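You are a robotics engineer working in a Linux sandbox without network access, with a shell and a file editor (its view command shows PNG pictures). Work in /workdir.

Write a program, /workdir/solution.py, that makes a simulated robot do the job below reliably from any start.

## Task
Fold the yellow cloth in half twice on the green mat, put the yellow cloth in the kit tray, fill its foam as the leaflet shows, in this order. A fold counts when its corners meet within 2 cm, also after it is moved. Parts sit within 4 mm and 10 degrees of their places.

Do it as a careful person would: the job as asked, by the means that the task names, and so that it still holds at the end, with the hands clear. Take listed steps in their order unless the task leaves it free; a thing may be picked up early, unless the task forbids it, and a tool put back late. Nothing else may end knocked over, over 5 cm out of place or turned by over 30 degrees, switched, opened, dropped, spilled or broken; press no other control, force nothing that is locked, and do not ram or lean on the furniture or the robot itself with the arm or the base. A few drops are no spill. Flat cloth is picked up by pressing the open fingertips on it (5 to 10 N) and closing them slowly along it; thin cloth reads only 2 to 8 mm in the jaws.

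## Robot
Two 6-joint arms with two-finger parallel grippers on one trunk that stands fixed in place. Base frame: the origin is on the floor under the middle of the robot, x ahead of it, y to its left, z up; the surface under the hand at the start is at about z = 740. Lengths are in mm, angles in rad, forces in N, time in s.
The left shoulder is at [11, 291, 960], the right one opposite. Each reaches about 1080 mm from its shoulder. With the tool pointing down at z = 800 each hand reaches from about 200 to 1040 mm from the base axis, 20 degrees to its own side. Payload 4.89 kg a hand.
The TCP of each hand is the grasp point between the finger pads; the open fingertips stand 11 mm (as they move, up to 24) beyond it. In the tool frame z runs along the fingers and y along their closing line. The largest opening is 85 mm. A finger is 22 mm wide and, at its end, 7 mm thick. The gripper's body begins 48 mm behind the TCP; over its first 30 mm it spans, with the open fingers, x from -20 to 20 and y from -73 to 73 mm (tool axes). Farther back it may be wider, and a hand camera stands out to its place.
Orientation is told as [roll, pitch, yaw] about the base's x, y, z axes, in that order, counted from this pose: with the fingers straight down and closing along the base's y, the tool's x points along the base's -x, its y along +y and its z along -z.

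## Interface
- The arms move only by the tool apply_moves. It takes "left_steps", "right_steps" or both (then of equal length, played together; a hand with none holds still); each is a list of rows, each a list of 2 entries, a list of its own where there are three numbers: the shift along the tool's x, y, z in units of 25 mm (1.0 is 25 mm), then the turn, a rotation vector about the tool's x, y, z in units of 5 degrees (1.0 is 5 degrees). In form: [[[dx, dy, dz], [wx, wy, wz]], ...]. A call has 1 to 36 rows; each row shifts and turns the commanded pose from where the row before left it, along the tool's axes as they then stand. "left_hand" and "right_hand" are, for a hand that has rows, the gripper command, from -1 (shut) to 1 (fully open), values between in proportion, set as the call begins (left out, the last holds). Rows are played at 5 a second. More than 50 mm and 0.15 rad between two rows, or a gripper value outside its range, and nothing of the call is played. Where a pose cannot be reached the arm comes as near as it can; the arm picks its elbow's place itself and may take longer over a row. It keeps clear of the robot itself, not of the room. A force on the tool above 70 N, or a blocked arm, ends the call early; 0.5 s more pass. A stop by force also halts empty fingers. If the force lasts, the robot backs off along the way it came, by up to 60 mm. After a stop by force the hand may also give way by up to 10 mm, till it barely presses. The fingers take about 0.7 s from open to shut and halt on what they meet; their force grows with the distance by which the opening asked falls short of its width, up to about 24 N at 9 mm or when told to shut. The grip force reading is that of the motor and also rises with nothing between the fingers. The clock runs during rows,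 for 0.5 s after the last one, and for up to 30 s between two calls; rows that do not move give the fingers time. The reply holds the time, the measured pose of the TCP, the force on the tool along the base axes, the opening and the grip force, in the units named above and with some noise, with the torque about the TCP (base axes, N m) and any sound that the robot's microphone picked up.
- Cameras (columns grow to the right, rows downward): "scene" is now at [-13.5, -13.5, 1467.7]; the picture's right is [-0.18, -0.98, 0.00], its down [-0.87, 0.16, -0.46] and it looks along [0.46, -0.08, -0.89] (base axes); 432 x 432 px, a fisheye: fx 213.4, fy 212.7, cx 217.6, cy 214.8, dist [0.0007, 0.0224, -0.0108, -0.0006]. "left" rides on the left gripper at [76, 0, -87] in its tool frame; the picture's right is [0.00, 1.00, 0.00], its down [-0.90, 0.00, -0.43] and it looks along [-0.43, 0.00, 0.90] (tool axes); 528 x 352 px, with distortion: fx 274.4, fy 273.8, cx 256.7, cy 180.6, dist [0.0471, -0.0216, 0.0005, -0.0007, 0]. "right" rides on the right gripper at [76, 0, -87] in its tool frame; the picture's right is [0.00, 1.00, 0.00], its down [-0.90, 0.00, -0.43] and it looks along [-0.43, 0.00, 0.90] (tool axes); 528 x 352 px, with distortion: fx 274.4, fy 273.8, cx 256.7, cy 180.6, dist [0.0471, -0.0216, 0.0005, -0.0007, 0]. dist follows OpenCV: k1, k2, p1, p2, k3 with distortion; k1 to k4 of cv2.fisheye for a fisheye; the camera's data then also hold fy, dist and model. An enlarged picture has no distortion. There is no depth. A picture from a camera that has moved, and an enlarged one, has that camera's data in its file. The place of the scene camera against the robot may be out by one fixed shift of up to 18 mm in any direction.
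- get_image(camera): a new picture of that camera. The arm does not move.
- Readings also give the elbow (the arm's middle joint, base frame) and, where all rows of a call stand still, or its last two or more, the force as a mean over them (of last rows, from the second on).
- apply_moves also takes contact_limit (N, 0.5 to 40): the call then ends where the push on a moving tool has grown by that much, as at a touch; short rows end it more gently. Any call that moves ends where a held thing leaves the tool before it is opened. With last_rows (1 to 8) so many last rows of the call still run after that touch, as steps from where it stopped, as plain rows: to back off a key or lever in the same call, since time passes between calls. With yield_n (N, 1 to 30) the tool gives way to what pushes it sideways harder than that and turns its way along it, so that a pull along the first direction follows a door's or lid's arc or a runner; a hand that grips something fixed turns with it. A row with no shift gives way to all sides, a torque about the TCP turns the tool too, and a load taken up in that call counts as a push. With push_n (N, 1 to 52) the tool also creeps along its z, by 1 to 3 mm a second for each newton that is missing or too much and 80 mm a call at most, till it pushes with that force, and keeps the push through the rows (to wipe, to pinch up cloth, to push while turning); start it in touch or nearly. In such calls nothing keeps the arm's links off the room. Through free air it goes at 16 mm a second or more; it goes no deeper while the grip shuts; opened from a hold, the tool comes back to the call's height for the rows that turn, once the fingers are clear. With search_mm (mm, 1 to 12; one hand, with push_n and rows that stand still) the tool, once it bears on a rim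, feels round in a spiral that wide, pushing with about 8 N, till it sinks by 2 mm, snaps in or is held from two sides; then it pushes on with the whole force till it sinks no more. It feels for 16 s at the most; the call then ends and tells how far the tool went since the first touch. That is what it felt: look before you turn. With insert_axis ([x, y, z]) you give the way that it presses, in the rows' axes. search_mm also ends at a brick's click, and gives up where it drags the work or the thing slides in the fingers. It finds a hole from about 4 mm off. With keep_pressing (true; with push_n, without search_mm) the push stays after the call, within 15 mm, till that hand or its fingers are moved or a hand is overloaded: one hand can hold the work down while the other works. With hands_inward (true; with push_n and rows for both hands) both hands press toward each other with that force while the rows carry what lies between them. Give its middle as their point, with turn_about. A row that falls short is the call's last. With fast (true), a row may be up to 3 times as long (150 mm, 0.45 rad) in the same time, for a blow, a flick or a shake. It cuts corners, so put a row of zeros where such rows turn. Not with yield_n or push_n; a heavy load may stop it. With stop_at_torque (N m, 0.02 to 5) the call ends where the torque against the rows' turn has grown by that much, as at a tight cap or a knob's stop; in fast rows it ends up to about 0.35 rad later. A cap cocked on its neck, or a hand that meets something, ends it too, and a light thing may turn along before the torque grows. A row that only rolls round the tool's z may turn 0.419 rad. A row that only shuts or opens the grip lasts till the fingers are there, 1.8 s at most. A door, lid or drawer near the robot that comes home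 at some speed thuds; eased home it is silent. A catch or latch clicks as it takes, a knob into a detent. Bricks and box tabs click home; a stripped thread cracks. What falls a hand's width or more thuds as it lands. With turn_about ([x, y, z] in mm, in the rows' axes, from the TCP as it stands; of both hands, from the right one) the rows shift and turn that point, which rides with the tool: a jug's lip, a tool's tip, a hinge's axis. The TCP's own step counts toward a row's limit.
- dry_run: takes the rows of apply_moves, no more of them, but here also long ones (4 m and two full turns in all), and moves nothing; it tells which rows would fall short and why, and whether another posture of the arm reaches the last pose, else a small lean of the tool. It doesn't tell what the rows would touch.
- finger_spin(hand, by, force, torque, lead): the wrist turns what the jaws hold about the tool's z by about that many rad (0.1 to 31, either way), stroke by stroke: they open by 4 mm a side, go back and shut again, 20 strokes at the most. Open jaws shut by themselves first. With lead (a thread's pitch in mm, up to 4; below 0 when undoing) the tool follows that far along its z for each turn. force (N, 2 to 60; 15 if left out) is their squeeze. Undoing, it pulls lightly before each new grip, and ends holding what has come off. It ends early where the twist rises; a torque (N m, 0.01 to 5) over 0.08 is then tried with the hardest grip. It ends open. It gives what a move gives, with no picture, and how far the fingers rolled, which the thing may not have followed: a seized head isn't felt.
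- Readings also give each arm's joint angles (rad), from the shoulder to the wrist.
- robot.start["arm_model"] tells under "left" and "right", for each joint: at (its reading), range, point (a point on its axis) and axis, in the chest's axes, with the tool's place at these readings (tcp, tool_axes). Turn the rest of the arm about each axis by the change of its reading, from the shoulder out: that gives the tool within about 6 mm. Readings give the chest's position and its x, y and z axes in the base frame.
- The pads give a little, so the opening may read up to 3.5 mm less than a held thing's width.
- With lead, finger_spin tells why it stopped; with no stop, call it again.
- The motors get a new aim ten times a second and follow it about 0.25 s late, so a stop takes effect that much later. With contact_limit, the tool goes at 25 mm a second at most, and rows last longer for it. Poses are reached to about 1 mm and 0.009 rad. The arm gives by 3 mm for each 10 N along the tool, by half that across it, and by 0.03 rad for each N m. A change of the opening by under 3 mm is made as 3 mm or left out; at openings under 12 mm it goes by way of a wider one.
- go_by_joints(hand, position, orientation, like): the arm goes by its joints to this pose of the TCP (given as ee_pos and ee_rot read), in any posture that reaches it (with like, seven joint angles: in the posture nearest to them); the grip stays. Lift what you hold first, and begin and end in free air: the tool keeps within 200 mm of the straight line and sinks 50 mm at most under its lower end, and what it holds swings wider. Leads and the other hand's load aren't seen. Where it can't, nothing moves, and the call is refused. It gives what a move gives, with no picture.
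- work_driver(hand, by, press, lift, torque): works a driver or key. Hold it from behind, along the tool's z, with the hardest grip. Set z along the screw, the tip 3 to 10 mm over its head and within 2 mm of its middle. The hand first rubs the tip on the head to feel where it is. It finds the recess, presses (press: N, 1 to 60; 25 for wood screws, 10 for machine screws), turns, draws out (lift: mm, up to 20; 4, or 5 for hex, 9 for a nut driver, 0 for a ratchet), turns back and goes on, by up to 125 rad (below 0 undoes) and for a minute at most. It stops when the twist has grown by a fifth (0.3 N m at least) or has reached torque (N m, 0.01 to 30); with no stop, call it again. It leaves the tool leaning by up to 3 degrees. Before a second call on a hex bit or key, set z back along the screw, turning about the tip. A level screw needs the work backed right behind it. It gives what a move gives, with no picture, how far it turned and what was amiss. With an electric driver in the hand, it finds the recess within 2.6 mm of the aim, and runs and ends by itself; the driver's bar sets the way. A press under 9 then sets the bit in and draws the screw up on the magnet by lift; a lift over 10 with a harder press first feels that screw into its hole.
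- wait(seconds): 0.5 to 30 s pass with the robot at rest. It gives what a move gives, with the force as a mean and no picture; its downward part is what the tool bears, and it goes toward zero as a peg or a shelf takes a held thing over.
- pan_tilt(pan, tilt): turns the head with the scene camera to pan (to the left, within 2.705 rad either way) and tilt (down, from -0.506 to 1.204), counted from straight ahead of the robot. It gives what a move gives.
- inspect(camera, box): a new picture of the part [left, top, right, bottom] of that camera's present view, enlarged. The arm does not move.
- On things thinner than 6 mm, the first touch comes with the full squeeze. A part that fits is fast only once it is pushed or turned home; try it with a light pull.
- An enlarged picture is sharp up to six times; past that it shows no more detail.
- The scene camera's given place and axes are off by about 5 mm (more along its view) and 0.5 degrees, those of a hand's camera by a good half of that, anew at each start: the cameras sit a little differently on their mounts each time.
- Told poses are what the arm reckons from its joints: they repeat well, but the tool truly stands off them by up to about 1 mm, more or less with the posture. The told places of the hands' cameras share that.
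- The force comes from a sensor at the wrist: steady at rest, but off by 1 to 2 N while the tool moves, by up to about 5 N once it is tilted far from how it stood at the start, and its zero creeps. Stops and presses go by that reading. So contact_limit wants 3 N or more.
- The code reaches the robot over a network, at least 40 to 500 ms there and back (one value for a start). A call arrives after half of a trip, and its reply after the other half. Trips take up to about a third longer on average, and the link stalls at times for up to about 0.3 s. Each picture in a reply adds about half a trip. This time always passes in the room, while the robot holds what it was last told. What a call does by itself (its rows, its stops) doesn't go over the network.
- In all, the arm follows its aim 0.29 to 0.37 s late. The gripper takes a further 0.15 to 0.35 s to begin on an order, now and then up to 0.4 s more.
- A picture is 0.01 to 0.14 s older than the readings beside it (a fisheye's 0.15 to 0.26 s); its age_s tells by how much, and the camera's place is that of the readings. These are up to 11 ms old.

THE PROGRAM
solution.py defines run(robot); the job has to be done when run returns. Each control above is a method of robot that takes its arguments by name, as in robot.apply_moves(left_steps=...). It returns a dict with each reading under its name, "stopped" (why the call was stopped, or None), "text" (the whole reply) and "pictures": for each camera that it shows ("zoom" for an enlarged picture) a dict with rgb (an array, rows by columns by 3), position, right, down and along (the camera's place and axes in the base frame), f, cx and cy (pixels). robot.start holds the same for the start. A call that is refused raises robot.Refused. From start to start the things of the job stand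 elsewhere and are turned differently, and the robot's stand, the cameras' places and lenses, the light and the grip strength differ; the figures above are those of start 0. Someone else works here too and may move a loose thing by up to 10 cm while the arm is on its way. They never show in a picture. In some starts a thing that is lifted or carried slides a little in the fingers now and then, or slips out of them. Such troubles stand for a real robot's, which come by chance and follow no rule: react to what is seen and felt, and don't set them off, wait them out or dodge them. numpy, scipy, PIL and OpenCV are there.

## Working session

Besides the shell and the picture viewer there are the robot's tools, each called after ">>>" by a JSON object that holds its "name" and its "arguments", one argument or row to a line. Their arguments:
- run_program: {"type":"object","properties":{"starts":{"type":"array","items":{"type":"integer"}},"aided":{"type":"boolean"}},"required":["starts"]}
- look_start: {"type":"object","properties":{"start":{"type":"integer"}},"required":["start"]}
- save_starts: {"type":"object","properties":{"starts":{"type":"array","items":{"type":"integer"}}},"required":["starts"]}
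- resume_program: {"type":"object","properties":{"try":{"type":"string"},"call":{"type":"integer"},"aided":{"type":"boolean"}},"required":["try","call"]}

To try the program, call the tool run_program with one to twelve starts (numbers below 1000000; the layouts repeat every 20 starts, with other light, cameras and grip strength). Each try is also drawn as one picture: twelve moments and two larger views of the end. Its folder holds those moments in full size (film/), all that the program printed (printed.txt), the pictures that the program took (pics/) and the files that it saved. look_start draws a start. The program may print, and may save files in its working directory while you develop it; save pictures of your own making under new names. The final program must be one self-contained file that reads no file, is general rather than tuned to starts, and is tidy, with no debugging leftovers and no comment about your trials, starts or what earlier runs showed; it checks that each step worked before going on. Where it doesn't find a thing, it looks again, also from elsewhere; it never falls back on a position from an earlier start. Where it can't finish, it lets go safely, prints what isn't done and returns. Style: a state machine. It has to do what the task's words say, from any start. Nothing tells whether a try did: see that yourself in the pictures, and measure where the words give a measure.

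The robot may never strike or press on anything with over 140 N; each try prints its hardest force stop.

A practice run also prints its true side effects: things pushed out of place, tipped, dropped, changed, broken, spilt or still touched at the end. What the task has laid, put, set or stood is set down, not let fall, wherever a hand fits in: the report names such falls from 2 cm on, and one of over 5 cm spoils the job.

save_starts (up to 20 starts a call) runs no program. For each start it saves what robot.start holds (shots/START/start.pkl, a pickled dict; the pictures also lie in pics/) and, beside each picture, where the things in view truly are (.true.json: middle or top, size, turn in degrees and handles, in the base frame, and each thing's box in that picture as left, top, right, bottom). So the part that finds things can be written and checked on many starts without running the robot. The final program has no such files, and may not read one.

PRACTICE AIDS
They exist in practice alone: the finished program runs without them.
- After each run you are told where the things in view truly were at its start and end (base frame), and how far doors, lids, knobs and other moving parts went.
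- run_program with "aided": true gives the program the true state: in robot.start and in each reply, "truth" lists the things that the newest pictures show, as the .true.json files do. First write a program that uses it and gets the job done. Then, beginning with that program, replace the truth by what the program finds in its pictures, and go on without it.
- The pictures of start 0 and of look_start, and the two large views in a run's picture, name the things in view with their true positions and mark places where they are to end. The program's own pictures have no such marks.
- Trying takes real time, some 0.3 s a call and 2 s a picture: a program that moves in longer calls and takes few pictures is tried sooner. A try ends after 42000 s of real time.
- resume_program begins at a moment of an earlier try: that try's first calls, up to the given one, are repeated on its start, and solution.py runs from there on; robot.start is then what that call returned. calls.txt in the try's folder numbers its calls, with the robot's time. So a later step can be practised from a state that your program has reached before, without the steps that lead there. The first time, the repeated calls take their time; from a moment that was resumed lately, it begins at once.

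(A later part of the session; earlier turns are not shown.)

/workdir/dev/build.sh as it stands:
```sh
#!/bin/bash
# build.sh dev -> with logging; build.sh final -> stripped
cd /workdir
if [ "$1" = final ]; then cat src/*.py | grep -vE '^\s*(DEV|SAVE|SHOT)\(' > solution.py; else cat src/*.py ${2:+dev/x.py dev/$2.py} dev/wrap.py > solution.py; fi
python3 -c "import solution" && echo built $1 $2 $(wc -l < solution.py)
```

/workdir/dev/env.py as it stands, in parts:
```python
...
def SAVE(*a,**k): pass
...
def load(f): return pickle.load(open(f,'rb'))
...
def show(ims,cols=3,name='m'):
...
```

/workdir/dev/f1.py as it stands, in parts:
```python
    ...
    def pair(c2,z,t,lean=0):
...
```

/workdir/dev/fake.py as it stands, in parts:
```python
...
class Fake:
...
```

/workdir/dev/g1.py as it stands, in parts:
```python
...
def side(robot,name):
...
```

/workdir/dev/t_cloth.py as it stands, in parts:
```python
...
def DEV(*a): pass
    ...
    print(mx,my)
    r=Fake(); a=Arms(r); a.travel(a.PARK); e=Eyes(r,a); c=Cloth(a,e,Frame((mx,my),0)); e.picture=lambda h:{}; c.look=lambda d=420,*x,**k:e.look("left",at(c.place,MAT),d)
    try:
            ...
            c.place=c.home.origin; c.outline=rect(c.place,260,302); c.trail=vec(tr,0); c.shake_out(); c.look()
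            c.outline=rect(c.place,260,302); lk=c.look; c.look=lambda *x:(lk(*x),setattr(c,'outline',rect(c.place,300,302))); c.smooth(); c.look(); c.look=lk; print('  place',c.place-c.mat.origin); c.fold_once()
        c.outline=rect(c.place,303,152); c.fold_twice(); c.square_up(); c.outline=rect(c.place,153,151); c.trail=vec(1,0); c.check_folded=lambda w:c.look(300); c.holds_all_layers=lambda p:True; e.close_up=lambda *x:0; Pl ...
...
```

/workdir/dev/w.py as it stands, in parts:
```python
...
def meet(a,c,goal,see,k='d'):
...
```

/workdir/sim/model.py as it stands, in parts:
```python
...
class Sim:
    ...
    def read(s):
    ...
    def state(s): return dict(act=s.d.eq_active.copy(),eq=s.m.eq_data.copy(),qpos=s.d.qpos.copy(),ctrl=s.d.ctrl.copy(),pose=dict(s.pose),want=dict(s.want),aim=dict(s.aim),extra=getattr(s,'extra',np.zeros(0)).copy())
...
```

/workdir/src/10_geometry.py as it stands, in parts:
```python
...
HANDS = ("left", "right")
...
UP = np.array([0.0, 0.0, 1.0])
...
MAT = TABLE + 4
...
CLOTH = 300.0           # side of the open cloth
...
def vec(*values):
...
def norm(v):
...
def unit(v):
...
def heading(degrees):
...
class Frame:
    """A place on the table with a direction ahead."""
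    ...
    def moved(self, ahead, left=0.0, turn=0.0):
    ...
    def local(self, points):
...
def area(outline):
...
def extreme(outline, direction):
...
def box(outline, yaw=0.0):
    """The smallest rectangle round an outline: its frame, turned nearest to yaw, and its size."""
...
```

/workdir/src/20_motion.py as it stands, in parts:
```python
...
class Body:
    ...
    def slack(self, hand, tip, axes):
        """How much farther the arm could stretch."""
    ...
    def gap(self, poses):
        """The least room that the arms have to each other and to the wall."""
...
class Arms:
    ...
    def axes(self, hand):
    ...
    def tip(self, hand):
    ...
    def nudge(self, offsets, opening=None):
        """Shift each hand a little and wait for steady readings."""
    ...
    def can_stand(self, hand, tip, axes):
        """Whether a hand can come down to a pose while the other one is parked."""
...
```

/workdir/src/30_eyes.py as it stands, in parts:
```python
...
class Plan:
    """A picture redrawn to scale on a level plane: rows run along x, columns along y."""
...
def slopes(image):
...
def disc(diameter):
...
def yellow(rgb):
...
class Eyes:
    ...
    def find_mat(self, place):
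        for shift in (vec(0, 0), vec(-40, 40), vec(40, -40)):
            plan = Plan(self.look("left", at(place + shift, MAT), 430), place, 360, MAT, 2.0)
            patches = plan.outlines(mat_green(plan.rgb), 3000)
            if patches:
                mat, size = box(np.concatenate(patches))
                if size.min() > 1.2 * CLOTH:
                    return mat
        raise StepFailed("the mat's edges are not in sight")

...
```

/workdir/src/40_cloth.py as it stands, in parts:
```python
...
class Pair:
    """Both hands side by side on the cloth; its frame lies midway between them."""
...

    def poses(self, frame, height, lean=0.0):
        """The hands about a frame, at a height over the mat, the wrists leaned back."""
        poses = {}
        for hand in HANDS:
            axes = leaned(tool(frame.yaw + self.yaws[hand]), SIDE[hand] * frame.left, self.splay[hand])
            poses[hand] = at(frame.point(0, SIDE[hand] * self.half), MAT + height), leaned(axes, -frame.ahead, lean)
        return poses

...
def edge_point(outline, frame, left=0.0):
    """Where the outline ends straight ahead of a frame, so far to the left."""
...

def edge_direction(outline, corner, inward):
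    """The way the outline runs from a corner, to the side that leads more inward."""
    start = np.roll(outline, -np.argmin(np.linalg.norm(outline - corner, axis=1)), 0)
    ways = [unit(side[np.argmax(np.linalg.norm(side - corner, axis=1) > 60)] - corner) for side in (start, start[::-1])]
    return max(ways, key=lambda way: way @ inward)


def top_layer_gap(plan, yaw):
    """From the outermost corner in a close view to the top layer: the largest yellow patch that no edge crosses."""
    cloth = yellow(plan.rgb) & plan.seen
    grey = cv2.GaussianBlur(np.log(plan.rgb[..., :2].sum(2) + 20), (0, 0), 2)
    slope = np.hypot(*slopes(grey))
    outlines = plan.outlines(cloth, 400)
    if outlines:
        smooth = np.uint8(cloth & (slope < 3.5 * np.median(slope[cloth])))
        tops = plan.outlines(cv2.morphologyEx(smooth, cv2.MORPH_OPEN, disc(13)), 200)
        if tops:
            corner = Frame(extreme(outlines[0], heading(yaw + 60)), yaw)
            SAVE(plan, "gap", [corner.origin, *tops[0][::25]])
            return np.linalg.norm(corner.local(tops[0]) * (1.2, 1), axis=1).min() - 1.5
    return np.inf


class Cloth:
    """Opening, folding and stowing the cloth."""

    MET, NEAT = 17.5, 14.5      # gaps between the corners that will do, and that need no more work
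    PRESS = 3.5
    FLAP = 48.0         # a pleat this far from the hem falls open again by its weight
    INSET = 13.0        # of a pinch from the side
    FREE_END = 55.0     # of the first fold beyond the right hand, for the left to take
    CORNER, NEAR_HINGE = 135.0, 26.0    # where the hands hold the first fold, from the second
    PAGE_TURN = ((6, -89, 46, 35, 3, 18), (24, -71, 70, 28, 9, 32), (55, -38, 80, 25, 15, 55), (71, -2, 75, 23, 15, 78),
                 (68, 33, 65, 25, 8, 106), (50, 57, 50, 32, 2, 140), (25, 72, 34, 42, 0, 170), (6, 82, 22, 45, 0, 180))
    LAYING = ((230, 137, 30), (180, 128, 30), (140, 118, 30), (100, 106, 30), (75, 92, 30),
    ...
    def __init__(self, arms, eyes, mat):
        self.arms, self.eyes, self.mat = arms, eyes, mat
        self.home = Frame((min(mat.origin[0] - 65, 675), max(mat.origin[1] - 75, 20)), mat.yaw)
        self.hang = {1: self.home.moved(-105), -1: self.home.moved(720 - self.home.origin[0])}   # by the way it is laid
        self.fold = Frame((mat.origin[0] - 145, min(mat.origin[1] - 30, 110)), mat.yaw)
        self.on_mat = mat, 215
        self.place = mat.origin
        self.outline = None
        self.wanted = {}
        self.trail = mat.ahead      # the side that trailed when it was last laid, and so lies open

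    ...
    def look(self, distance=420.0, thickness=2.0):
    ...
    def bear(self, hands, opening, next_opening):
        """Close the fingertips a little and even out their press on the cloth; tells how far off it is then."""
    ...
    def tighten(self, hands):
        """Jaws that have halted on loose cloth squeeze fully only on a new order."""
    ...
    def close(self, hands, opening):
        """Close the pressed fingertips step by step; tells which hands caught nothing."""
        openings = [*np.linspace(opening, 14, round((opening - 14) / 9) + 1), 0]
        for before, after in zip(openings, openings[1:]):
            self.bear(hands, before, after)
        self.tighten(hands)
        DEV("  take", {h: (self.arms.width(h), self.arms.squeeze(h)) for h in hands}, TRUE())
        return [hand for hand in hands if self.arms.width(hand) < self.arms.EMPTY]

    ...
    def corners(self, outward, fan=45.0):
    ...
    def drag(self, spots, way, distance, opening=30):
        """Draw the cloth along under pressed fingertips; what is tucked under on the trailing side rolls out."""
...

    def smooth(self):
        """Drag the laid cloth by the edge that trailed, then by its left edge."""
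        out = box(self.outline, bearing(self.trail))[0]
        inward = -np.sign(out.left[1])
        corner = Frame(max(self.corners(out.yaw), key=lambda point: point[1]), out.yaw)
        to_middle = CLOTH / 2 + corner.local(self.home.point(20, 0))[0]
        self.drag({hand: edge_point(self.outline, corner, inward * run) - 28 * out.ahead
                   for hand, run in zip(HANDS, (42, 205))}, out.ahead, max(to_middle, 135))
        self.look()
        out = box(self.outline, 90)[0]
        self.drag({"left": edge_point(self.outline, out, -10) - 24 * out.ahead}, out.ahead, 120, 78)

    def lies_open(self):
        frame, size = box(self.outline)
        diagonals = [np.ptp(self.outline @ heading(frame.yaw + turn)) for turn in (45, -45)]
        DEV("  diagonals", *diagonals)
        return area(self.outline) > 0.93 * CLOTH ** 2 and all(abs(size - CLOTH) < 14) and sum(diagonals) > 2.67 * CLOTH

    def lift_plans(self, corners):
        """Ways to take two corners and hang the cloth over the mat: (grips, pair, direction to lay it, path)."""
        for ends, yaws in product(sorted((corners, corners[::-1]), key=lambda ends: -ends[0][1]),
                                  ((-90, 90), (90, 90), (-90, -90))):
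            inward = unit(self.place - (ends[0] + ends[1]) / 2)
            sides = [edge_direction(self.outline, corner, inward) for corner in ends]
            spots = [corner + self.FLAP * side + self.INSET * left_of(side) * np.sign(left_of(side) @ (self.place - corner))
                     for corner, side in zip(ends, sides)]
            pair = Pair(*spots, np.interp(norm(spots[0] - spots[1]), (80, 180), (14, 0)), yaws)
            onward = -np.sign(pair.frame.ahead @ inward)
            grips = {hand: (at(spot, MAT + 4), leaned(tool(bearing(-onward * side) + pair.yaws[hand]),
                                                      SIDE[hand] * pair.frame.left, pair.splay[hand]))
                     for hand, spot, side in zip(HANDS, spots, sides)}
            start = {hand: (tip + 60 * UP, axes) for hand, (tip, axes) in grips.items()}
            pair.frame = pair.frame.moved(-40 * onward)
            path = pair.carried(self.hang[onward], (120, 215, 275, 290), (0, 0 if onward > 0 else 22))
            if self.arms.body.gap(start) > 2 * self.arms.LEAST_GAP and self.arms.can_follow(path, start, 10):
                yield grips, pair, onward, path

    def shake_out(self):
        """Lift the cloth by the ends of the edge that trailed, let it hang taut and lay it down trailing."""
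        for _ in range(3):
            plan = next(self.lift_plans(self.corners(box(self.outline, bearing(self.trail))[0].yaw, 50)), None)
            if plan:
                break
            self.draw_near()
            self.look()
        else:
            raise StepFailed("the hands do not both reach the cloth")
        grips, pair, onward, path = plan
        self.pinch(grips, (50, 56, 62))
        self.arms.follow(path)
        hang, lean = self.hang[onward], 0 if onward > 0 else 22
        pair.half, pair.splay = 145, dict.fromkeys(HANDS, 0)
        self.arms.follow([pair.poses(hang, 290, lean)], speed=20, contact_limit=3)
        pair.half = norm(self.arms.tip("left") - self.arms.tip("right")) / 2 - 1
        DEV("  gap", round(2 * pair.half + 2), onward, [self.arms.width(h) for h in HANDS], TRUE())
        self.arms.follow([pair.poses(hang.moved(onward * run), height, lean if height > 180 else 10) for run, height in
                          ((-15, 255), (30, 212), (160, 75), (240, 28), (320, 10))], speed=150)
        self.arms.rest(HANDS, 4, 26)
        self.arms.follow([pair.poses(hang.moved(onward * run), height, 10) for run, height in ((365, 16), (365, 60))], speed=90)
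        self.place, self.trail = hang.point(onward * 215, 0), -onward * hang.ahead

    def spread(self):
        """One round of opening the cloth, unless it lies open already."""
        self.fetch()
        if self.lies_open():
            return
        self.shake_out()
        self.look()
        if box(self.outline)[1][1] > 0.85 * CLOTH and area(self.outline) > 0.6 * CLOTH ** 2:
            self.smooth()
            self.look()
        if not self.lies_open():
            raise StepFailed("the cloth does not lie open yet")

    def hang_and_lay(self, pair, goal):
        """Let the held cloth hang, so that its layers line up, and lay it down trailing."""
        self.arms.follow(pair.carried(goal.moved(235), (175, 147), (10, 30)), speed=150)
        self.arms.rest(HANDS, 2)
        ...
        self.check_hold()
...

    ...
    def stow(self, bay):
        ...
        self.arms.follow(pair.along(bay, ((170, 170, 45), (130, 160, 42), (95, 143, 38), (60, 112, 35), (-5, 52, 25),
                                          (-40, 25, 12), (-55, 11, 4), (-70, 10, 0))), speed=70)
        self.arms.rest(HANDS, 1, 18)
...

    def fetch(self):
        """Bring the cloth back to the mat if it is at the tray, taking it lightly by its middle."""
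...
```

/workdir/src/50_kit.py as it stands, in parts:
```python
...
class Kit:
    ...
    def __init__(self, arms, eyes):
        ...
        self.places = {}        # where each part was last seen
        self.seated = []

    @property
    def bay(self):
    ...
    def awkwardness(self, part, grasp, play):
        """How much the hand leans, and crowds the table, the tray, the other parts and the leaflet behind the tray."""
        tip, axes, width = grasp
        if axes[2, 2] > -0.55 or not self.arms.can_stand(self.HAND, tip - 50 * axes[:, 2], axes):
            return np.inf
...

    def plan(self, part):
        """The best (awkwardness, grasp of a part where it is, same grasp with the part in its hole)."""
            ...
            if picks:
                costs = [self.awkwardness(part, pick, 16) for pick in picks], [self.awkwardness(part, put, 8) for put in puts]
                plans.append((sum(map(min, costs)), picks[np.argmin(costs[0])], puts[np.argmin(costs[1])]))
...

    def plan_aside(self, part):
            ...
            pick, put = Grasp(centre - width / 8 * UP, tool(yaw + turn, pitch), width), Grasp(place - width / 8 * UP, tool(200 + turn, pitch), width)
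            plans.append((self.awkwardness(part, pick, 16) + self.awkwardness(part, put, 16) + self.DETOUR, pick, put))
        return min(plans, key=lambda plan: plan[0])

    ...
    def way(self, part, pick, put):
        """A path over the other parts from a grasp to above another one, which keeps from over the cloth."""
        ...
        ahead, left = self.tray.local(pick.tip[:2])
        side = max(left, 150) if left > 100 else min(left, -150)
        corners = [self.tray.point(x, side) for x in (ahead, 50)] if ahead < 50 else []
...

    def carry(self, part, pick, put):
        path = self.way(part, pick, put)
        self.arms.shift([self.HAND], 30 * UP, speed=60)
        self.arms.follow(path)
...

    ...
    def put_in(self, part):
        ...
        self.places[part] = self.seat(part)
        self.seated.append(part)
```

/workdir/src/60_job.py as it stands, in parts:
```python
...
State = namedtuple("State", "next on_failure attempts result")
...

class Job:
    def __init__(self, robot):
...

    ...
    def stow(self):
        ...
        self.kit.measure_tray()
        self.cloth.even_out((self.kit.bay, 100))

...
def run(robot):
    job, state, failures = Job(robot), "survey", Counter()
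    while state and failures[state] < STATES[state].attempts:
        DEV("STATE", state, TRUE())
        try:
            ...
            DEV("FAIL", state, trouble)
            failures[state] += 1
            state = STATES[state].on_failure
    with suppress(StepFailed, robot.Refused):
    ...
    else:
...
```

View /workdir/view/m.png

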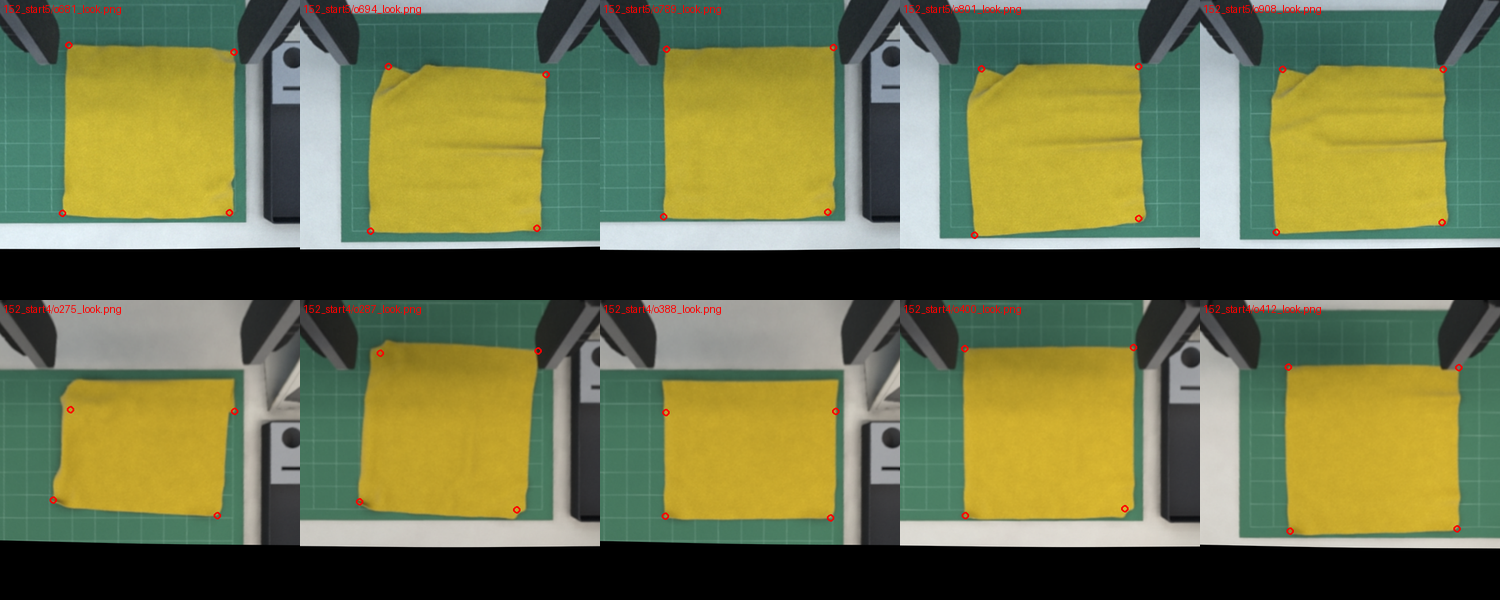

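```bash
cd /workdir && grep -A32 "^1024 " runs/152_start5/log.txt | grep -v "^ *C" | cut -c1-130; python3 - <<'E'
exec(open('/workdir/dev/env.py').read()); exec(open('/workdir/dev/fake.py').read())
b=Fake().body
for y in (20,55,105,80):
  for lean in (22,30):
    p=Pair(vec(0,145),vec(0,-145)); print(y,lean,[(x,[round(b.slack(h,*q)) for h,q in p.poses(Frame((x+15,y),0),255,lean).items()],[round(b.slack(h,*q)) for h,q in p.poses(Frame((x,y),0),290,lean).items()]) for x in (720,760,800)])
E
```

```text
1024 t=1841.3 r=3938 <genexpr>>bear>nudge  {left_steps: 3, right_steps: 3, left_hand: 0.18, right_hand: 0.18}
     l [537.7, 355.4, 766.6] [  0.    0.2 -84.9] F[0.6, -0.5, 2.8] w50.6 g0.5
     r [553.6, 82.6, 766.4] [ 0.   0.  88.9] F[0.0, -0.2, 2.5] w50.6 g0.4
1025 t=1842.6 r=3942 <genexpr>>bear>nudge  {left_steps: 3, right_steps: 3, left_hand: 0.18, right_hand: 0.18}
     l [537.7, 355.4, 766.6] [  0.    0.2 -84.9] F[0.6, -0.4, 2.7] w50.6 g0.2
     r [553.6, 82.6, 766.2] [ 0.  0. 89.] F[-0.4, -0.9, 5.2] w50.6 g0.1
1026 t=1843.8 r=3946 <genexpr>>bear>nudge  {left_steps: 3, right_steps: 3, left_hand: 0.18, right_hand: 0.18}
     l [537.7, 355.4, 766.5] [  0.    0.2 -84.9] F[0.4, -0.4, 3.1] w50.6 g0.2
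     r [553.6, 82.6, 766.3] [ 0.   0.  88.9] F[-0.6, -0.7, 3.8] w50.6 g0.3
##   pressed {'left': 1.7, 'right': 1.5}
1027 t=1845.1 r=3950 close>bear>nudge  {left_steps: 3, right_steps: 3, left_hand: -0.04, right_hand: -0.04}
     l [537.5, 355.6, 767.9] [  0.1   0.2 -84.9] F[-0.1, -0.2, 4.4] w40.6 g1.8
     r [553.7, 82.5, 767.7] [ 0.   0.  88.9] F[-0.6, -0.2, 3.4] w41.3 g1.6
1028 t=1846.4 r=3953 close>bear>nudge  {left_steps: 3, right_steps: 3, left_hand: -0.25, right_hand: -0.25}
     l [537.4, 355.3, 769.2] [  0.1   0.2 -84.9] F[0.1, -0.4, 3.3] w31.7 g1.5
     r [553.3, 82.7, 768.6] [ 0.  -0.1 88.9] F[-0.7, -0.5, 4.8] w31.7 g1.9
1029 t=1848.0 r=3961 close>bear>nudge  {left_steps: 3, right_steps: 3, left_hand: -0.46, right_hand: -0.46}
     l [537.5, 355.1, 769.8] [  0.1   0.2 -84.9] F[0.4, -0.7, 4.2] w22.4 g2.3
     r [553.4, 82.2, 769.2] [ 0.  -0.1 88.9] F[-0.5, -1.0, 4.2] w22.4 g1.8
1030 t=1849.9 r=3967 close>bear>nudge  {left_steps: 3, right_steps: 3, left_hand: -0.67, right_hand: -0.67}
     l [537.6, 355.0, 770.1] [  0.2   0.2 -84.9] F[0.5, -0.6, 3.7] w12.8 g0.9
     r [553.3, 82.4, 769.5] [-0.1 -0.1 88.9] F[-0.4, 0.2, 3.8] w12.8 g1.8
1031 t=1856.8 r=3992 close>bear>nudge  {left_steps: 3, right_steps: 3, left_hand: -1.0, right_hand: -1.0}
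     l [536.8, 355.3, 769.9] [  0.1   0.2 -85. ] F[1.7, -0.9, 5.7] w2.6 g28.8
     r [553.7, 82.7, 769.5] [-0.2 -0.2 89. ] F[1.4, 0.5, 4.6] w4.8 g7.7
20 22 [(720, [236, 220], [232, 216]), (760, [202, 186], [199, 184]), (800, [167, 152], [165, 151])]
20 30 [(720, [271, 254], [268, 251]), (760, [236, 220], [235, 219]), (800, [201, 186], [201, 186])]
55 22 [(720, [248, 204], [244, 201]), (760, [213, 172], [211, 169]), (800, [178, 138], [177, 137])]
55 30 [(720, [284, 237], [281, 235]), (760, [249, 205], [247, 203]), (800, [213, 171], [213, 171])]
105 22 [(720, [263, 180], [259, 176]), (760, [227, 148], [225, 146]), (800, [191, 116], [190, 114])]
105 30 [(720, [300, 212], [297, 209]), (760, [264, 180], [262, 179]), (800, [227, 148], [227, 147])]
80 22 [(720, [256, 192], [252, 189]), (760, [221, 160], [218, 158]), (800, [185, 127], [184, 126])]
80 30 [(720, [292, 225], [289, 222]), (760, [257, 193], [255, 191]), (800, [221, 160], [220, 159])]
```

```bash
cd /workdir && cat dev/x.py | head -60; cat dev/a1.py; cat dev/p2.py; grep -n "^ *\(388\|383\|382\|384\|385\) " runs/152_start4/calls.txt | cut -c1-150;  grep  "^\(388\|383\|382\|384\|385\) " runs/152_start4/log.txt | cut -c1-150
```

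```text
MATS=[[775.0, 180.0], [725.0, 180.0], [725.0, 180.0], [725.0, 180.0], [675.0, 180.0], [675.0, 180.0], [775.0, 80.0], [775.0, 130.0], [725.0, 130.0], [675.0, 180.0], [725.0, 130.0], [725.0, 180.0], [675.0, 180.0], [725.0, 180.0], [675.0, 80.0], [725.0, 80.0], [725.0, 180.0], [675.0, 130.0], [725.0, 130.0], [725.0, 180.0]]
def RUN(): return int(_os.path.basename(_os.getcwd())[:3])
def zs(robot,h,name,box=[157,170,357,290]):
    r=robot.inspect(camera=h,box=box); cv2.imwrite(f'o{SPY.n:03d}_{name}.png',r['pictures']['zoom']['rgb'][::-1,::-1,::-1])
def snap(robot,p,name,half=35):
    q=project(robot.get_image(camera='scene')['pictures']['scene'],p)
    r=robot.inspect(camera='scene',box=[int(q[0]-half),int(q[1]-half*.7),int(q[0]+half),int(q[1]+half*.7)])
    cv2.imwrite(f'o{SPY.n:03d}_{name}.png',r['pictures']['zoom']['rgb'][...,::-1])
def setup(robot,src=None):
    import glob
    a=Arms(robot); a.reading=robot.wait(seconds=0.5); e=Eyes(robot,a); s=int(_os.getcwd().split('start')[-1])
    f=sorted(glob.glob(f'/workdir/runs/*_start{s}/mount.pkl'))
    if f: e.mount=_pickle.load(open(f[-1],'rb'))
    robot.get_image(camera='scene'); bay=vec(*MATS[s%20])-[95,370]
    c=Cloth(a,e,Frame(bay+[95,370],0)); c.place=vec(*SPY.truth.get('yellow cloth',{'centre':c.place})['centre'][:2])
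    return a,e,c,Frame(bay,0),s
def run(robot):
    a,e,c,bay,s=setup(robot); c.trail=vec(1,0); SHOTS.extend(HANDS)
    c.look(300,4)
    c.stow(bay)
def run(robot):
    a=Arms(robot); e=Eyes(robot,a); k=Kit(a,e); s=int(_os.getcwd().split('start')[-1])
    m=e.survey(mat_green,40000); e.calibrate('right',m+vec(-100,-150))
    k.find_tray(Frame(m,0)); k.measure_tray()
    drops={PARTS[s%5],PARTS[(s//5+s+2)%5]}; carry=k.carry
    def dropping(part,tip,axes):
        if part in drops:
            drops.remove(part); a.shift(['right'],(60+s%3*25)*UP); a.shift(['right'],vec(25 if s%2 else -25,-12*(s%3),0))
            with suppress(HoldLost): a.follow([{'right':(a.tip('right')+vec(30,0,0),leaned(a.axes('right'),heading(s*50),22))}])
            a.rest(['right'],5,70); raise HoldLost('dropped')
        carry(part,tip,axes)
    k.carry=dropping
    for p in PARTS:
        for _ in range(4):
            try: k.put_in(p); break
            except StepFailed as x: DEV('FAIL',x)
382:382 753.3 s apply_moves
383:383 757.8 s apply_moves
384:384 760.0 s apply_moves
385:385 762.3 s apply_moves
388:388 768.2 s get_image
382 t=753.3 r=1607 spread>spread>shake_out  {left_steps: 4, right_steps: 4, contact_limit: 3}
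383 t=757.8 r=1618 spread>spread>shake_out  {left_steps: 18, right_steps: 18}
384 t=760.0 r=1623 spread>spread>shake_out  {left_steps: 4, right_steps: 4, left_hand: -0.39, right_hand: -0.39}
385 t=762.3 r=1626 spread>spread>shake_out  {left_steps: 7, right_steps: 7}
388 t=768.0 r=1629 look>look>picture get_image {camera: left}
```

```bash
cd /workdir && cat dev/t_lag.py; grep -h "gap seen" runs/152*/res.txt | sed 's/\[\[.*top/ top/' | tr '\n' ';'; ls runs/1[45]*/o*_gap.png | wc -l
```

```text
exec(open('/workdir/dev/env.py').read()); import glob
src=open('src/40_cloth.py').read(); src=src[src.index('def top_layer_gap'):src.index('class Cloth')]
R=[]
for f in sorted(sum([glob.glob(f'runs/{n}_*/o*corner.png')+glob.glob(f'runs/{n}_*/o*gap.png') for n in sys.argv[1:]],[])):
    d=load(f.replace('/o','/p').replace('_corner.png','.pkl').replace('_gap.png','.pkl')); C=np.array(d['truth']['yellow cloth']['own_corners']); r=[max(norm(p-q) for p in C for q in C)]
    import re
    for k in (1,1.4,2):
        exec(re.sub(r'\* \([0-9.]*, 1\)',f'* ({k}, 1)',src)); r.append(top_layer_gap(Plan(d['pic'],C[0,:2]-23,42,MAT+3,0.2),0))
    R.append(r)
print(np.array(sorted(R)).clip(0,99).round().astype(int).T)
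303   gap seen 11.2  top 767 sp 13;343   gap seen 2.5  top 760 sp 15;481   gap seen 2.4  top 760 sp 15;147   gap seen 32.2  top 770 sp 28;159   gap seen 20.0  top 768 sp 19;171   gap seen 12.3  top 768 sp 14;209   gap seen 16.4  top 766 sp 14;220   gap seen 16.6  top 766 sp 14;166   gap seen 13.9  top 770 sp 12;203   gap seen 11.6  top 761 sp 12;270   gap seen 7.8  top 766 sp 11;308   gap seen 1.9  top 761 sp 16;445   gap seen 2.0  top 761 sp 16;147   gap seen 9.1  top 768 sp 10;184   gap seen 3.7  top 759 sp 15;321   gap seen 3.8  top 759 sp 16;144   gap seen 12.4  top 768 sp 13;183   gap seen 0.6789727232616021  top 762 sp 14;321   gap seen 0.8283711041044319  top 762 sp 14;467   gap seen 17.0  top 767 sp 21;478   gap seen 15.9  top 767 sp 19;516   gap seen 0.6525798475318472  top 762 sp 19;654   gap seen 13.7  top 762 sp 19;147   gap seen 23.1  top 766 sp 28;159   gap seen 11.2  top 768 sp 16;458   gap seen 5.3  top 775 sp 13;39
```

```bash
cd /workdir && cat > dev/t_gap2.py <<'E'
exec(open('/workdir/dev/env.py').read()); import glob
ims=[]
for f in sorted(glob.glob('runs/152_*/o*gap.png')):
    d=load(f.replace('/o','/p').replace('_gap.png','.pkl')); C=np.array(d['truth']['yellow cloth']['own_corners'])
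    if C[0,1]>0 or len(ims)>=24: continue
    p=Plan(d['pic'],C[0,:2]-23,42,MAT+3,0.2); cloth=yellow(p.rgb)&p.seen
    g=np.log(p.rgb[...,:2].sum(2)+20); g1=cv2.GaussianBlur(g,(0,0),2); s=np.hypot(*slopes(g1)); 
    g2=cv2.GaussianBlur(g,(0,0),sigmaX=1.5,sigmaY=6); s2=np.hypot(*slopes(g2))
    ims+=[cv2.resize(i[::-1,::-1],(250,250)) for i in (s/np.median(s[cloth])*36,s2/np.median(s2[cloth])*36)]
show(ims,6)
E
python3 dev/t_gap2.py
```

```text
(no output)
```

View /workdir/view/m.png

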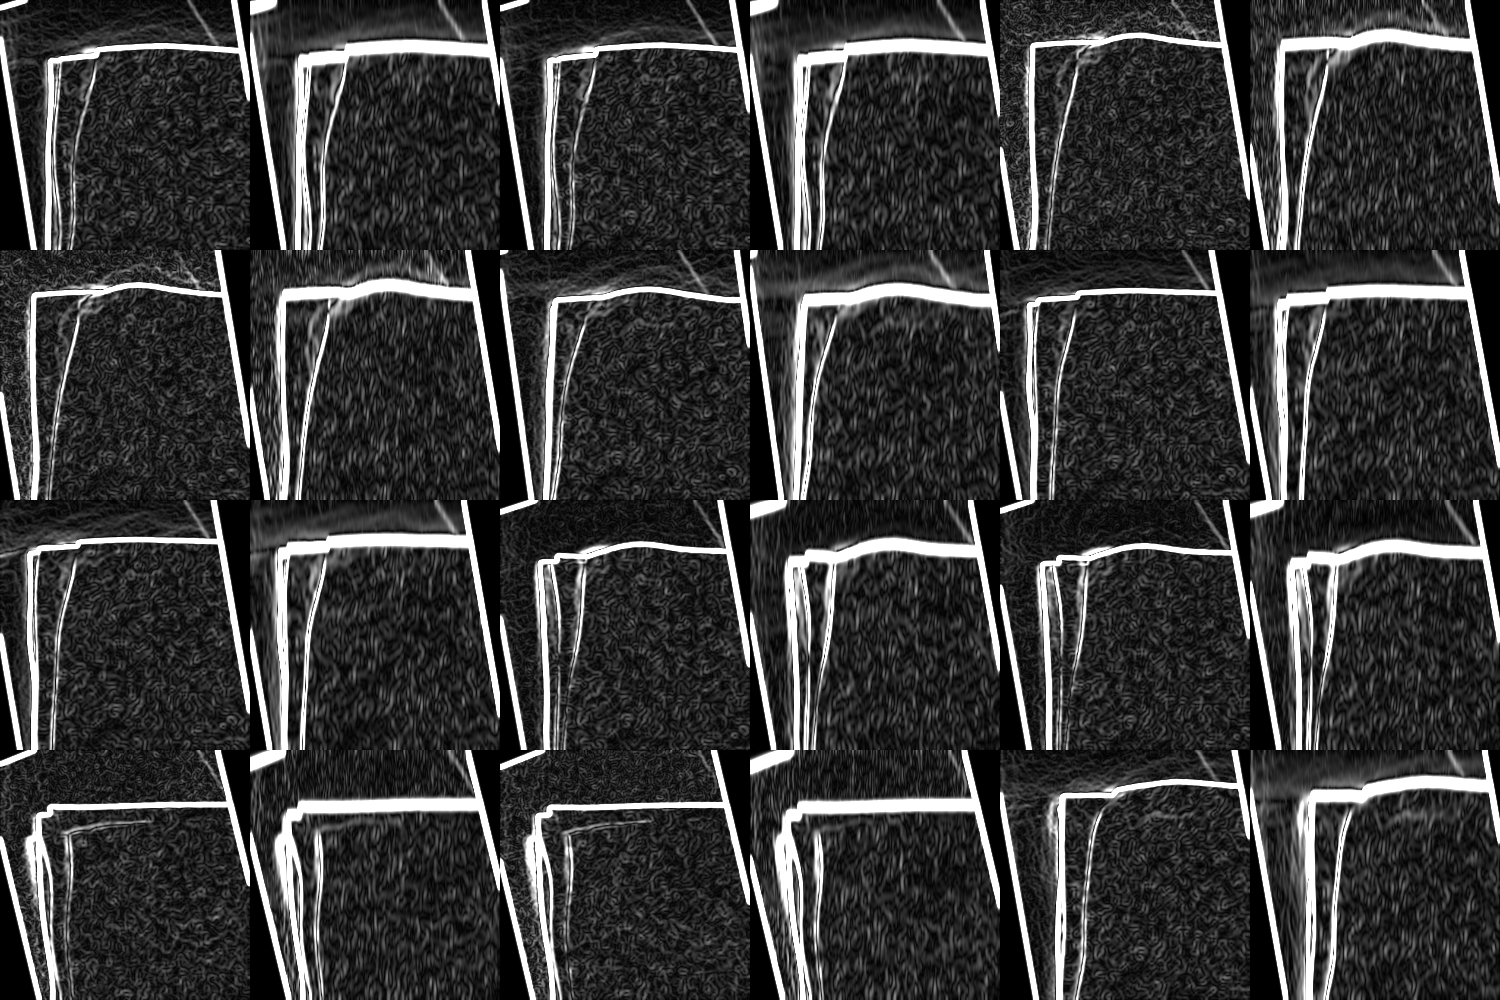

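```bash
cd /workdir && cat > dev/t_lag.py <<'E'
exec(open('/workdir/dev/env.py').read()); import glob
from scipy import ndimage
def g2(plan, yaw, th, d, blurs):
    cloth = yellow(plan.rgb) & plan.seen
    outlines = plan.outlines(cloth, 400)
    if outlines:
        grey = np.log(plan.rgb[..., :2].sum(2) + 20)
        smooth = cloth
        for across, along in blurs:
            slope = np.hypot(*slopes(cv2.GaussianBlur(grey, (0, 0), across, sigmaY=along))) if across==along else np.abs(slopes(cv2.GaussianBlur(grey, (0, 0), across, sigmaY=along))[0])
            smooth = smooth & (slope < (3.5 if across==along else th) * np.median(slope[cloth]))
        tops = plan.outlines(cv2.morphologyEx(np.uint8(smooth), cv2.MORPH_OPEN, disc(d)), 200)
        if tops:
            corner = Frame(extreme(outlines[0], heading(yaw + 60)), yaw)
            return np.linalg.norm(corner.local(tops[0]) * (1.2, 1), axis=1).min() - 1.5
    return np.inf
R=[]
for f in sorted(sum([glob.glob(f'runs/{n}_*/o*corner.png')+glob.glob(f'runs/{n}_*/o*gap.png') for n in sys.argv[1:]],[])):
    d=load(f.replace('/o','/p').replace('_corner.png','.pkl').replace('_gap.png','.pkl')); C=np.array(d['truth']['yellow cloth']['own_corners']); r=[max(norm(p-q) for p in C for q in C),max(norm(p[:2]-q[:2]) for p in C for q in C),C[0,1]<0]
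    p=Plan(d['pic'],C[0,:2]-23,42,MAT+3,0.2); r.append(top_layer_gap(p,0))
    for a in ((5,13),(5,25),(6,25),(4.5,19)): r.append(g2(p,0,*a,((2,2),(1.5,6))))
    R.append(r)
np.set_printoptions(linewidth=300)
print(np.array(sorted(R)).clip(0,99).round().astype(int).T)
E
python3 dev/t_lag.py 149 150 151 152
```

```text
[[10 10 11 12 12 12 12 12 12 13 13 13 13 13 14 14 14 14 14 14 15 15 15 16 16 16 16 16 19 19 19 19 20 21 23 28 28 34 99]
 [ 9  9  8 11 10 11 11 11 12 12 12 11 13 13 14 13 13  8 14 14 14 14 14 15 15 12 12 16 18 13 19 19 19 20 22 27 25 33 99]
 [ 0  0  0  1  1  1  0  1  0  0  0  0  0  0  0  1  1  0  1  1  1  1  1  1  0  1  1  0  0  0  1  1  1  0  0  0  0  0  1]
 [13  9  8 11 14 14 14 14 14 14  5 13 11 15 15  1  1 13 16 16  4  2  3  4 16  2  2 11 16 20  1 14 19 17 22 23 32 22 99]
 [13 13  8 11 14 14 14 14 17 14  5 13 12 15 15  1  1 13 16 16  4 14 14  5 16  2  2 11 16 20  1 14 19 17 22 23 32 22 99]
 [13 13 12 11 14 14 14 15 17 15  5 13 14 15 15 13  2 13 16 16 14 14 14 14 16 14 14 11 16 20 13 14 19 17 22 23 32 23 99]
 [13 13 12 11 14 14 14 15 15 14  5 13 13 15 15 13  2 13 16 16 14 14 14 14 16 14 14 11 16 20 13 14 19 17 22 23 32 23 99]
 [13 13 12 11 14 14 14 14 17 14  5 13 13 15 15  1  1 13 16 16 14 14 14 14 16  2 14 11 16 20  1 14 19 17 22 23 32 23 99]]
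```

```bash
cd /workdir && python3 - <<'E'
s=open('dev/t_lag.py').read()
s=s.replace("def g2(plan, yaw, th, d, blurs):","def g2(plan, yaw, th, d, ang, blurs):")
s=s.replace("            return np.linalg.norm(corner.local","            if ang: return norm(extreme(tops[0],heading(yaw+ang))-corner.origin)-2\n            return np.linalg.norm(corner.local")
s=s.replace("((5,13),(5,25),(6,25),(4.5,19))","((5,31,0),(5,31,38),(5,31,45),(5,31,52),(5,31,60))")
open('dev/t_lag.py','w').write(s)
E
python3 dev/t_lag.py 149 150 151 152
```

```text
[[10 10 11 12 12 12 12 12 12 13 13 13 13 13 14 14 14 14 14 14 15 15 15 16 16 16 16 16 19 19 19 19 20 21 23 28 28 34 99]
 [ 9  9  8 11 10 11 11 11 12 12 12 11 13 13 14 13 13  8 14 14 14 14 14 15 15 12 12 16 18 13 19 19 19 20 22 27 25 33 99]
 [ 0  0  0  1  1  1  0  1  0  0  0  0  0  0  0  1  1  0  1  1  1  1  1  1  0  1  1  0  0  0  1  1  1  0  0  0  0  0  1]
 [13  9  8 11 14 14 14 14 14 14  5 13 11 15 15  1  1 13 16 16  4  2  3  4 16  2  2 11 16 20  1 14 19 17 22 23 32 22 99]
 [13 13 12 12 14 14 14 15 17 15  6 13 14 15 15 13 13 13 17 17 15 14 14 14 16 14 14 11 16 20 13 14 19 17 22 23 32 23 99]
 [15 13 13 13 17 17 13 17 17 15  5 12 16 17 16 12 12 21 16 16 15 16 16 15 25 16 15 16 17 27 13 14 19 18 23 27 34 22 99]
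 [11 13 11 12 17 17 13 17 17 14  5 12 16 17 16 12 12 20 16 16 15 16 16 14 14 16 15 16 17 21 13 14 19 18 23 25 34 22 99]
 [11 12 11 10 16 15 13 14 17 13  5 12 15 14 14 12 12 13 15 15 14 15 15 14 14 15 14 15 16 20 13 13 18 17 21 23 33 22 99]
 [11 12 11 10 14 14 13 14 17 13  5 12 13 14 14 12 12 13 15 15 14 15 15 14 14 15 14 13 16 20 13 13 18 17 21 23 32 22 99]]
```

```bash
cd /workdir && python3 - <<'E'
p='src/40_cloth.py'; s=open(p).read()
a=s.index("def top_layer_gap"); b=s.index("class Cloth")
s=s[:a]+'''def top_layer_gap(plan, yaw):
    """From the outermost corner in a close view to that of the top layer: the largest yellow patch that no edge crosses."""
    cloth = yellow(plan.rgb) & plan.seen
    outlines = plan.outlines(cloth, 400)
    if outlines:
        grey = np.log(plan.rgb[..., :2].sum(2) + 20)
        any_edge = np.hypot(*slopes(cv2.GaussianBlur(grey, (0, 0), 2)))
        side_edge = np.abs(slopes(cv2.GaussianBlur(grey, (0, 0), 1.5, sigmaY=6))[0])
        smooth = cloth & (any_edge < 3.5 * np.median(any_edge[cloth])) & (side_edge < 5 * np.median(side_edge[cloth]))
        tops = plan.outlines(cv2.morphologyEx(np.uint8(smooth), cv2.MORPH_OPEN, disc(31)), 200)
        if tops:
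            SAVE(plan, "gap", [extreme(outlines[0], heading(yaw + 60)), extreme(tops[0], heading(yaw + 52))])
            return norm(extreme(outlines[0], heading(yaw + 60)) - extreme(tops[0], heading(yaw + 52))) - 1
    return np.inf


'''+s[b:]
s=s.replace("MET, NEAT = 17.5, 14.5 ","MET, NEAT = 18.0, 14.0 ")
s=s.replace("self.home.moved(720 - self.home.origin[0])","self.home.moved(810 - self.home.origin[0])")
s=s.replace('''            self.bear(hands, before, after)
        self.tighten(hands)
''','''            self.bear(hands, before, after)
        self.arms.nudge(dict.fromkeys(hands, 1.5 * UP))
        self.tighten(hands)
''')
a=s.index("    def smooth"); b=s.index("    def lift_plans")
s=s[:a]+'''    def smooth(self):
        """Drag the laid cloth by its near edge, and then by its left edge unless it is flat already."""
        self.look()
        out, size = box(self.outline, 180)
        if self.trail @ out.ahead < 0 or size[1] < 0.85 * CLOTH or area(self.outline) < 0.6 * CLOTH ** 2:
            return
        right, left = self.corners(out.yaw)
        corner = Frame(left, out.yaw)
        self.drag({hand: edge_point(self.outline, corner, run) - 28 * out.ahead
                   for hand, run in zip(HANDS, (42, max(corner.local(right)[1] - 45, 190)))}, out.ahead, 135)
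        self.look()
        if not self.lies_open(8):
            out = box(self.outline, 90)[0]
            self.drag({"left": edge_point(self.outline, out, -10) - 24 * out.ahead}, out.ahead, 120, 78)

    def lies_open(self, blunt=15):
        frame, size = box(self.outline)
        diagonals = sum(np.ptp(self.outline @ heading(frame.yaw + turn)) for turn in (45, -45))
        if area(self.outline) < 0.93 * CLOTH ** 2 or any(abs(size - CLOTH) > 14) or diagonals < 2.66 * CLOTH:
            return False
        DEV("  diagonals", diagonals, [round(bluntness(self.outline, frame.yaw + turn)) for turn in (45, 135, 225, 315)])
        return all(bluntness(self.outline, frame.yaw + turn) < blunt for turn in (45, 135, 225, 315))

'''+s[b:]
a=s.index("def edge_direction"); b=s.index("def top_layer_gap")
s=s[:a]+'''def along_edges(outline, corner, distance):
    """The points of the outline so far from a corner, to either side."""
    start = np.roll(outline, -np.argmin(np.linalg.norm(outline - corner, axis=1)), 0)
    return np.array([side[np.argmax(np.linalg.norm(side - corner, axis=1) > distance)] for side in (start, start[::-1])])


def bluntness(outline, outward):
    """How far the outline's corner falls short of where its two edges would meet."""
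    near, far = (along_edges(outline, extreme(outline, heading(outward)), distance) for distance in (45, 110))
    share = np.linalg.lstsq((far - near).T, near[1] - near[0], rcond=None)[0][0]
    return np.linalg.norm(outline - near[0] - share * (far[0] - near[0]), axis=1).min()


'''+s[b:]
s=s.replace("sides = [edge_direction(self.outline, corner, inward) for corner in ends]","sides = [unit(extreme(along_edges(self.outline, corner, 60), inward) - corner) for corner in ends]")
s=s.replace('''            pair = Pair(*spots, np.interp(norm(spots[0] - spots[1]), (80, 180), (14, 0)), yaws)
''','''            pair = Pair(*spots, yaws=yaws)
            pair.space(pair.half)
''')
s=s.replace('''        pair.half, pair.splay = 145, dict.fromkeys(HANDS, 0)
''','''        pair.space(145)
''')
s=s.replace('''        pair.half = norm(self.arms.tip("left") - self.arms.tip("right")) / 2 - 1
''','''        pair.space(norm(self.arms.tip("left") - self.arms.tip("right")) / 2 - 1)
''')
s=s.replace('''    def poses(self, frame, height, lean=0.0):''','''    def space(self, half):
        """Set the hands so far from the middle, the wrists splayed where they would be too near each other."""
        self.half, self.splay = half, dict.fromkeys(HANDS, np.interp(half, (40, 90), (14, 0)))

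    def poses(self, frame, height, lean=0.0):''')
a=s.index("    def spread"); b=s.index("    def hang_and_lay")
s=s[:a]+s[b:]
s=s.replace("(-40, 25, 12), (-55, 11, 4), (-70, 10, 0)","(-40, 25, 12), (-53, 11, 4), (-65, 10, 0)")
open(p,'w').write(s)

p='src/30_eyes.py'; s=open(p).read()
s=s.replace("(vec(0, 0), vec(-40, 40), vec(40, -40))","(vec(-50, 0), vec(-90, 40), vec(-10, -40))")
open(p,'w').write(s)

p='src/50_kit.py'; s=open(p).read()
s=s.replace("side = max(left, 150) if left > 100 else min(left, -150)","side = 150 if left > 100 else -150")
s=s.replace("not self.arms.can_stand(self.HAND, tip - 50 * axes[:, 2], axes):","not all(self.arms.can_stand(self.HAND, tip - back * axes[:, 2], axes) for back in (0, 50)):")
s=s.replace('''        self.seated = []
''','''        self.seated = []
        self.tried = []         # the tool's axes in grasps of the present part that came to nothing
''')
s=s.replace('''costs = [self.awkwardness(part, pick, 16) for pick in picks], [self.awkwardness(part, put, 8) for put in puts]''','''costs = ([self.awkwardness(part, pick, 16) + self.staleness(pick) for pick in picks],
                         [self.awkwardness(part, put, 8) for put in puts])''')
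s=s.replace('''    def plan(self, part):''','''    def staleness(self, pick):
        return 30 * sum(norm(pick.axes - axes) < 0.4 for axes in self.tried)

    def plan(self, part):''')
s=s.replace("self.awkwardness(part, put, 16) + self.DETOUR, pick, put","self.awkwardness(part, put, 16) + self.staleness(pick) + self.DETOUR, pick, put")
s=s.replace('''        self.way(part, pick, put)
        try:''','''        self.tried.append(pick.axes)
        self.way(part, pick, put)
        try:''')
s=s.replace('''        self.seated.append(part)
''','''        self.seated.append(part)
        self.tried.clear()
''')
open(p,'w').write(s)

p='src/60_job.py'; s=open(p).read()
a=s.index("State = "); b=s.index("class Job")
s=s[:a]+'''State = namedtuple("State", "next on_failure visits result")

# Each state is a method of Job. It fails by raising, and may name another next state.
STATES = {
    "survey": State("inspect", "survey", 3, "finding the mat and the tray"),
    "release": State("inspect", "release", 12, None),
    "inspect": State("shake_out", "release", 30, None),
    "shake_out": State("smooth", "release", 22, None),
    "smooth": State("inspect", "release", 22, "opening the cloth"),
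    "fold_once": State("fold_twice", "release", 6, "the first fold"),
    "fold_twice": State("stow", "release", 6, "the second fold"),
    "stow": State("fill", "release", 4, "putting the cloth in the tray"),
    "fill": State("check", "fill", 16, "filling the foam"),
    "check": State(None, "check", 4, "the last check"),
}


'''+s[b:]
s=s.replace('''    def spread(self):
        self.cloth.spread()
''','''    def inspect(self):
        self.cloth.fetch()
        if self.cloth.lies_open():
            return "fold_once"

    def shake_out(self):
        self.cloth.shake_out()

    def smooth(self):
        self.cloth.smooth()
''')
s=s.replace("(self.kit.bay, 100)","(self.kit.bay, 106)")
s=s.replace('''job, state, failures = Job(robot), "survey", Counter()
    while state and failures[state] < STATES[state].attempts:
''','''job, state, visits = Job(robot), "survey", Counter()
    while state and visits[state] < STATES[state].visits:
        visits[state] += 1
''').replace("            failures[state] += 1\n","")
open(p,'w').write(s)
E
sed -i 's/c.outline=rect(c.place,260,302); lk=c.look/c.lies_open=lambda *x:False; c.outline=rect(c.place,260,302); lk=c.look/; s/e.look("left",at/e.look(c.hand,at/' dev/t_cloth.py; python3 dev/t_cloth.py; dev/build.sh dev
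```

```text
675 80
  place [-90.  60.]
  place [-80. -60.]
675 180
  place [-90.  45.]
  place [-80. -75.]
775 80
  place [-125.   60.]
  place [-180.  -60.]
775 180
  place [-125.   45.]
  place [-180.  -75.]
built dev 1589
```

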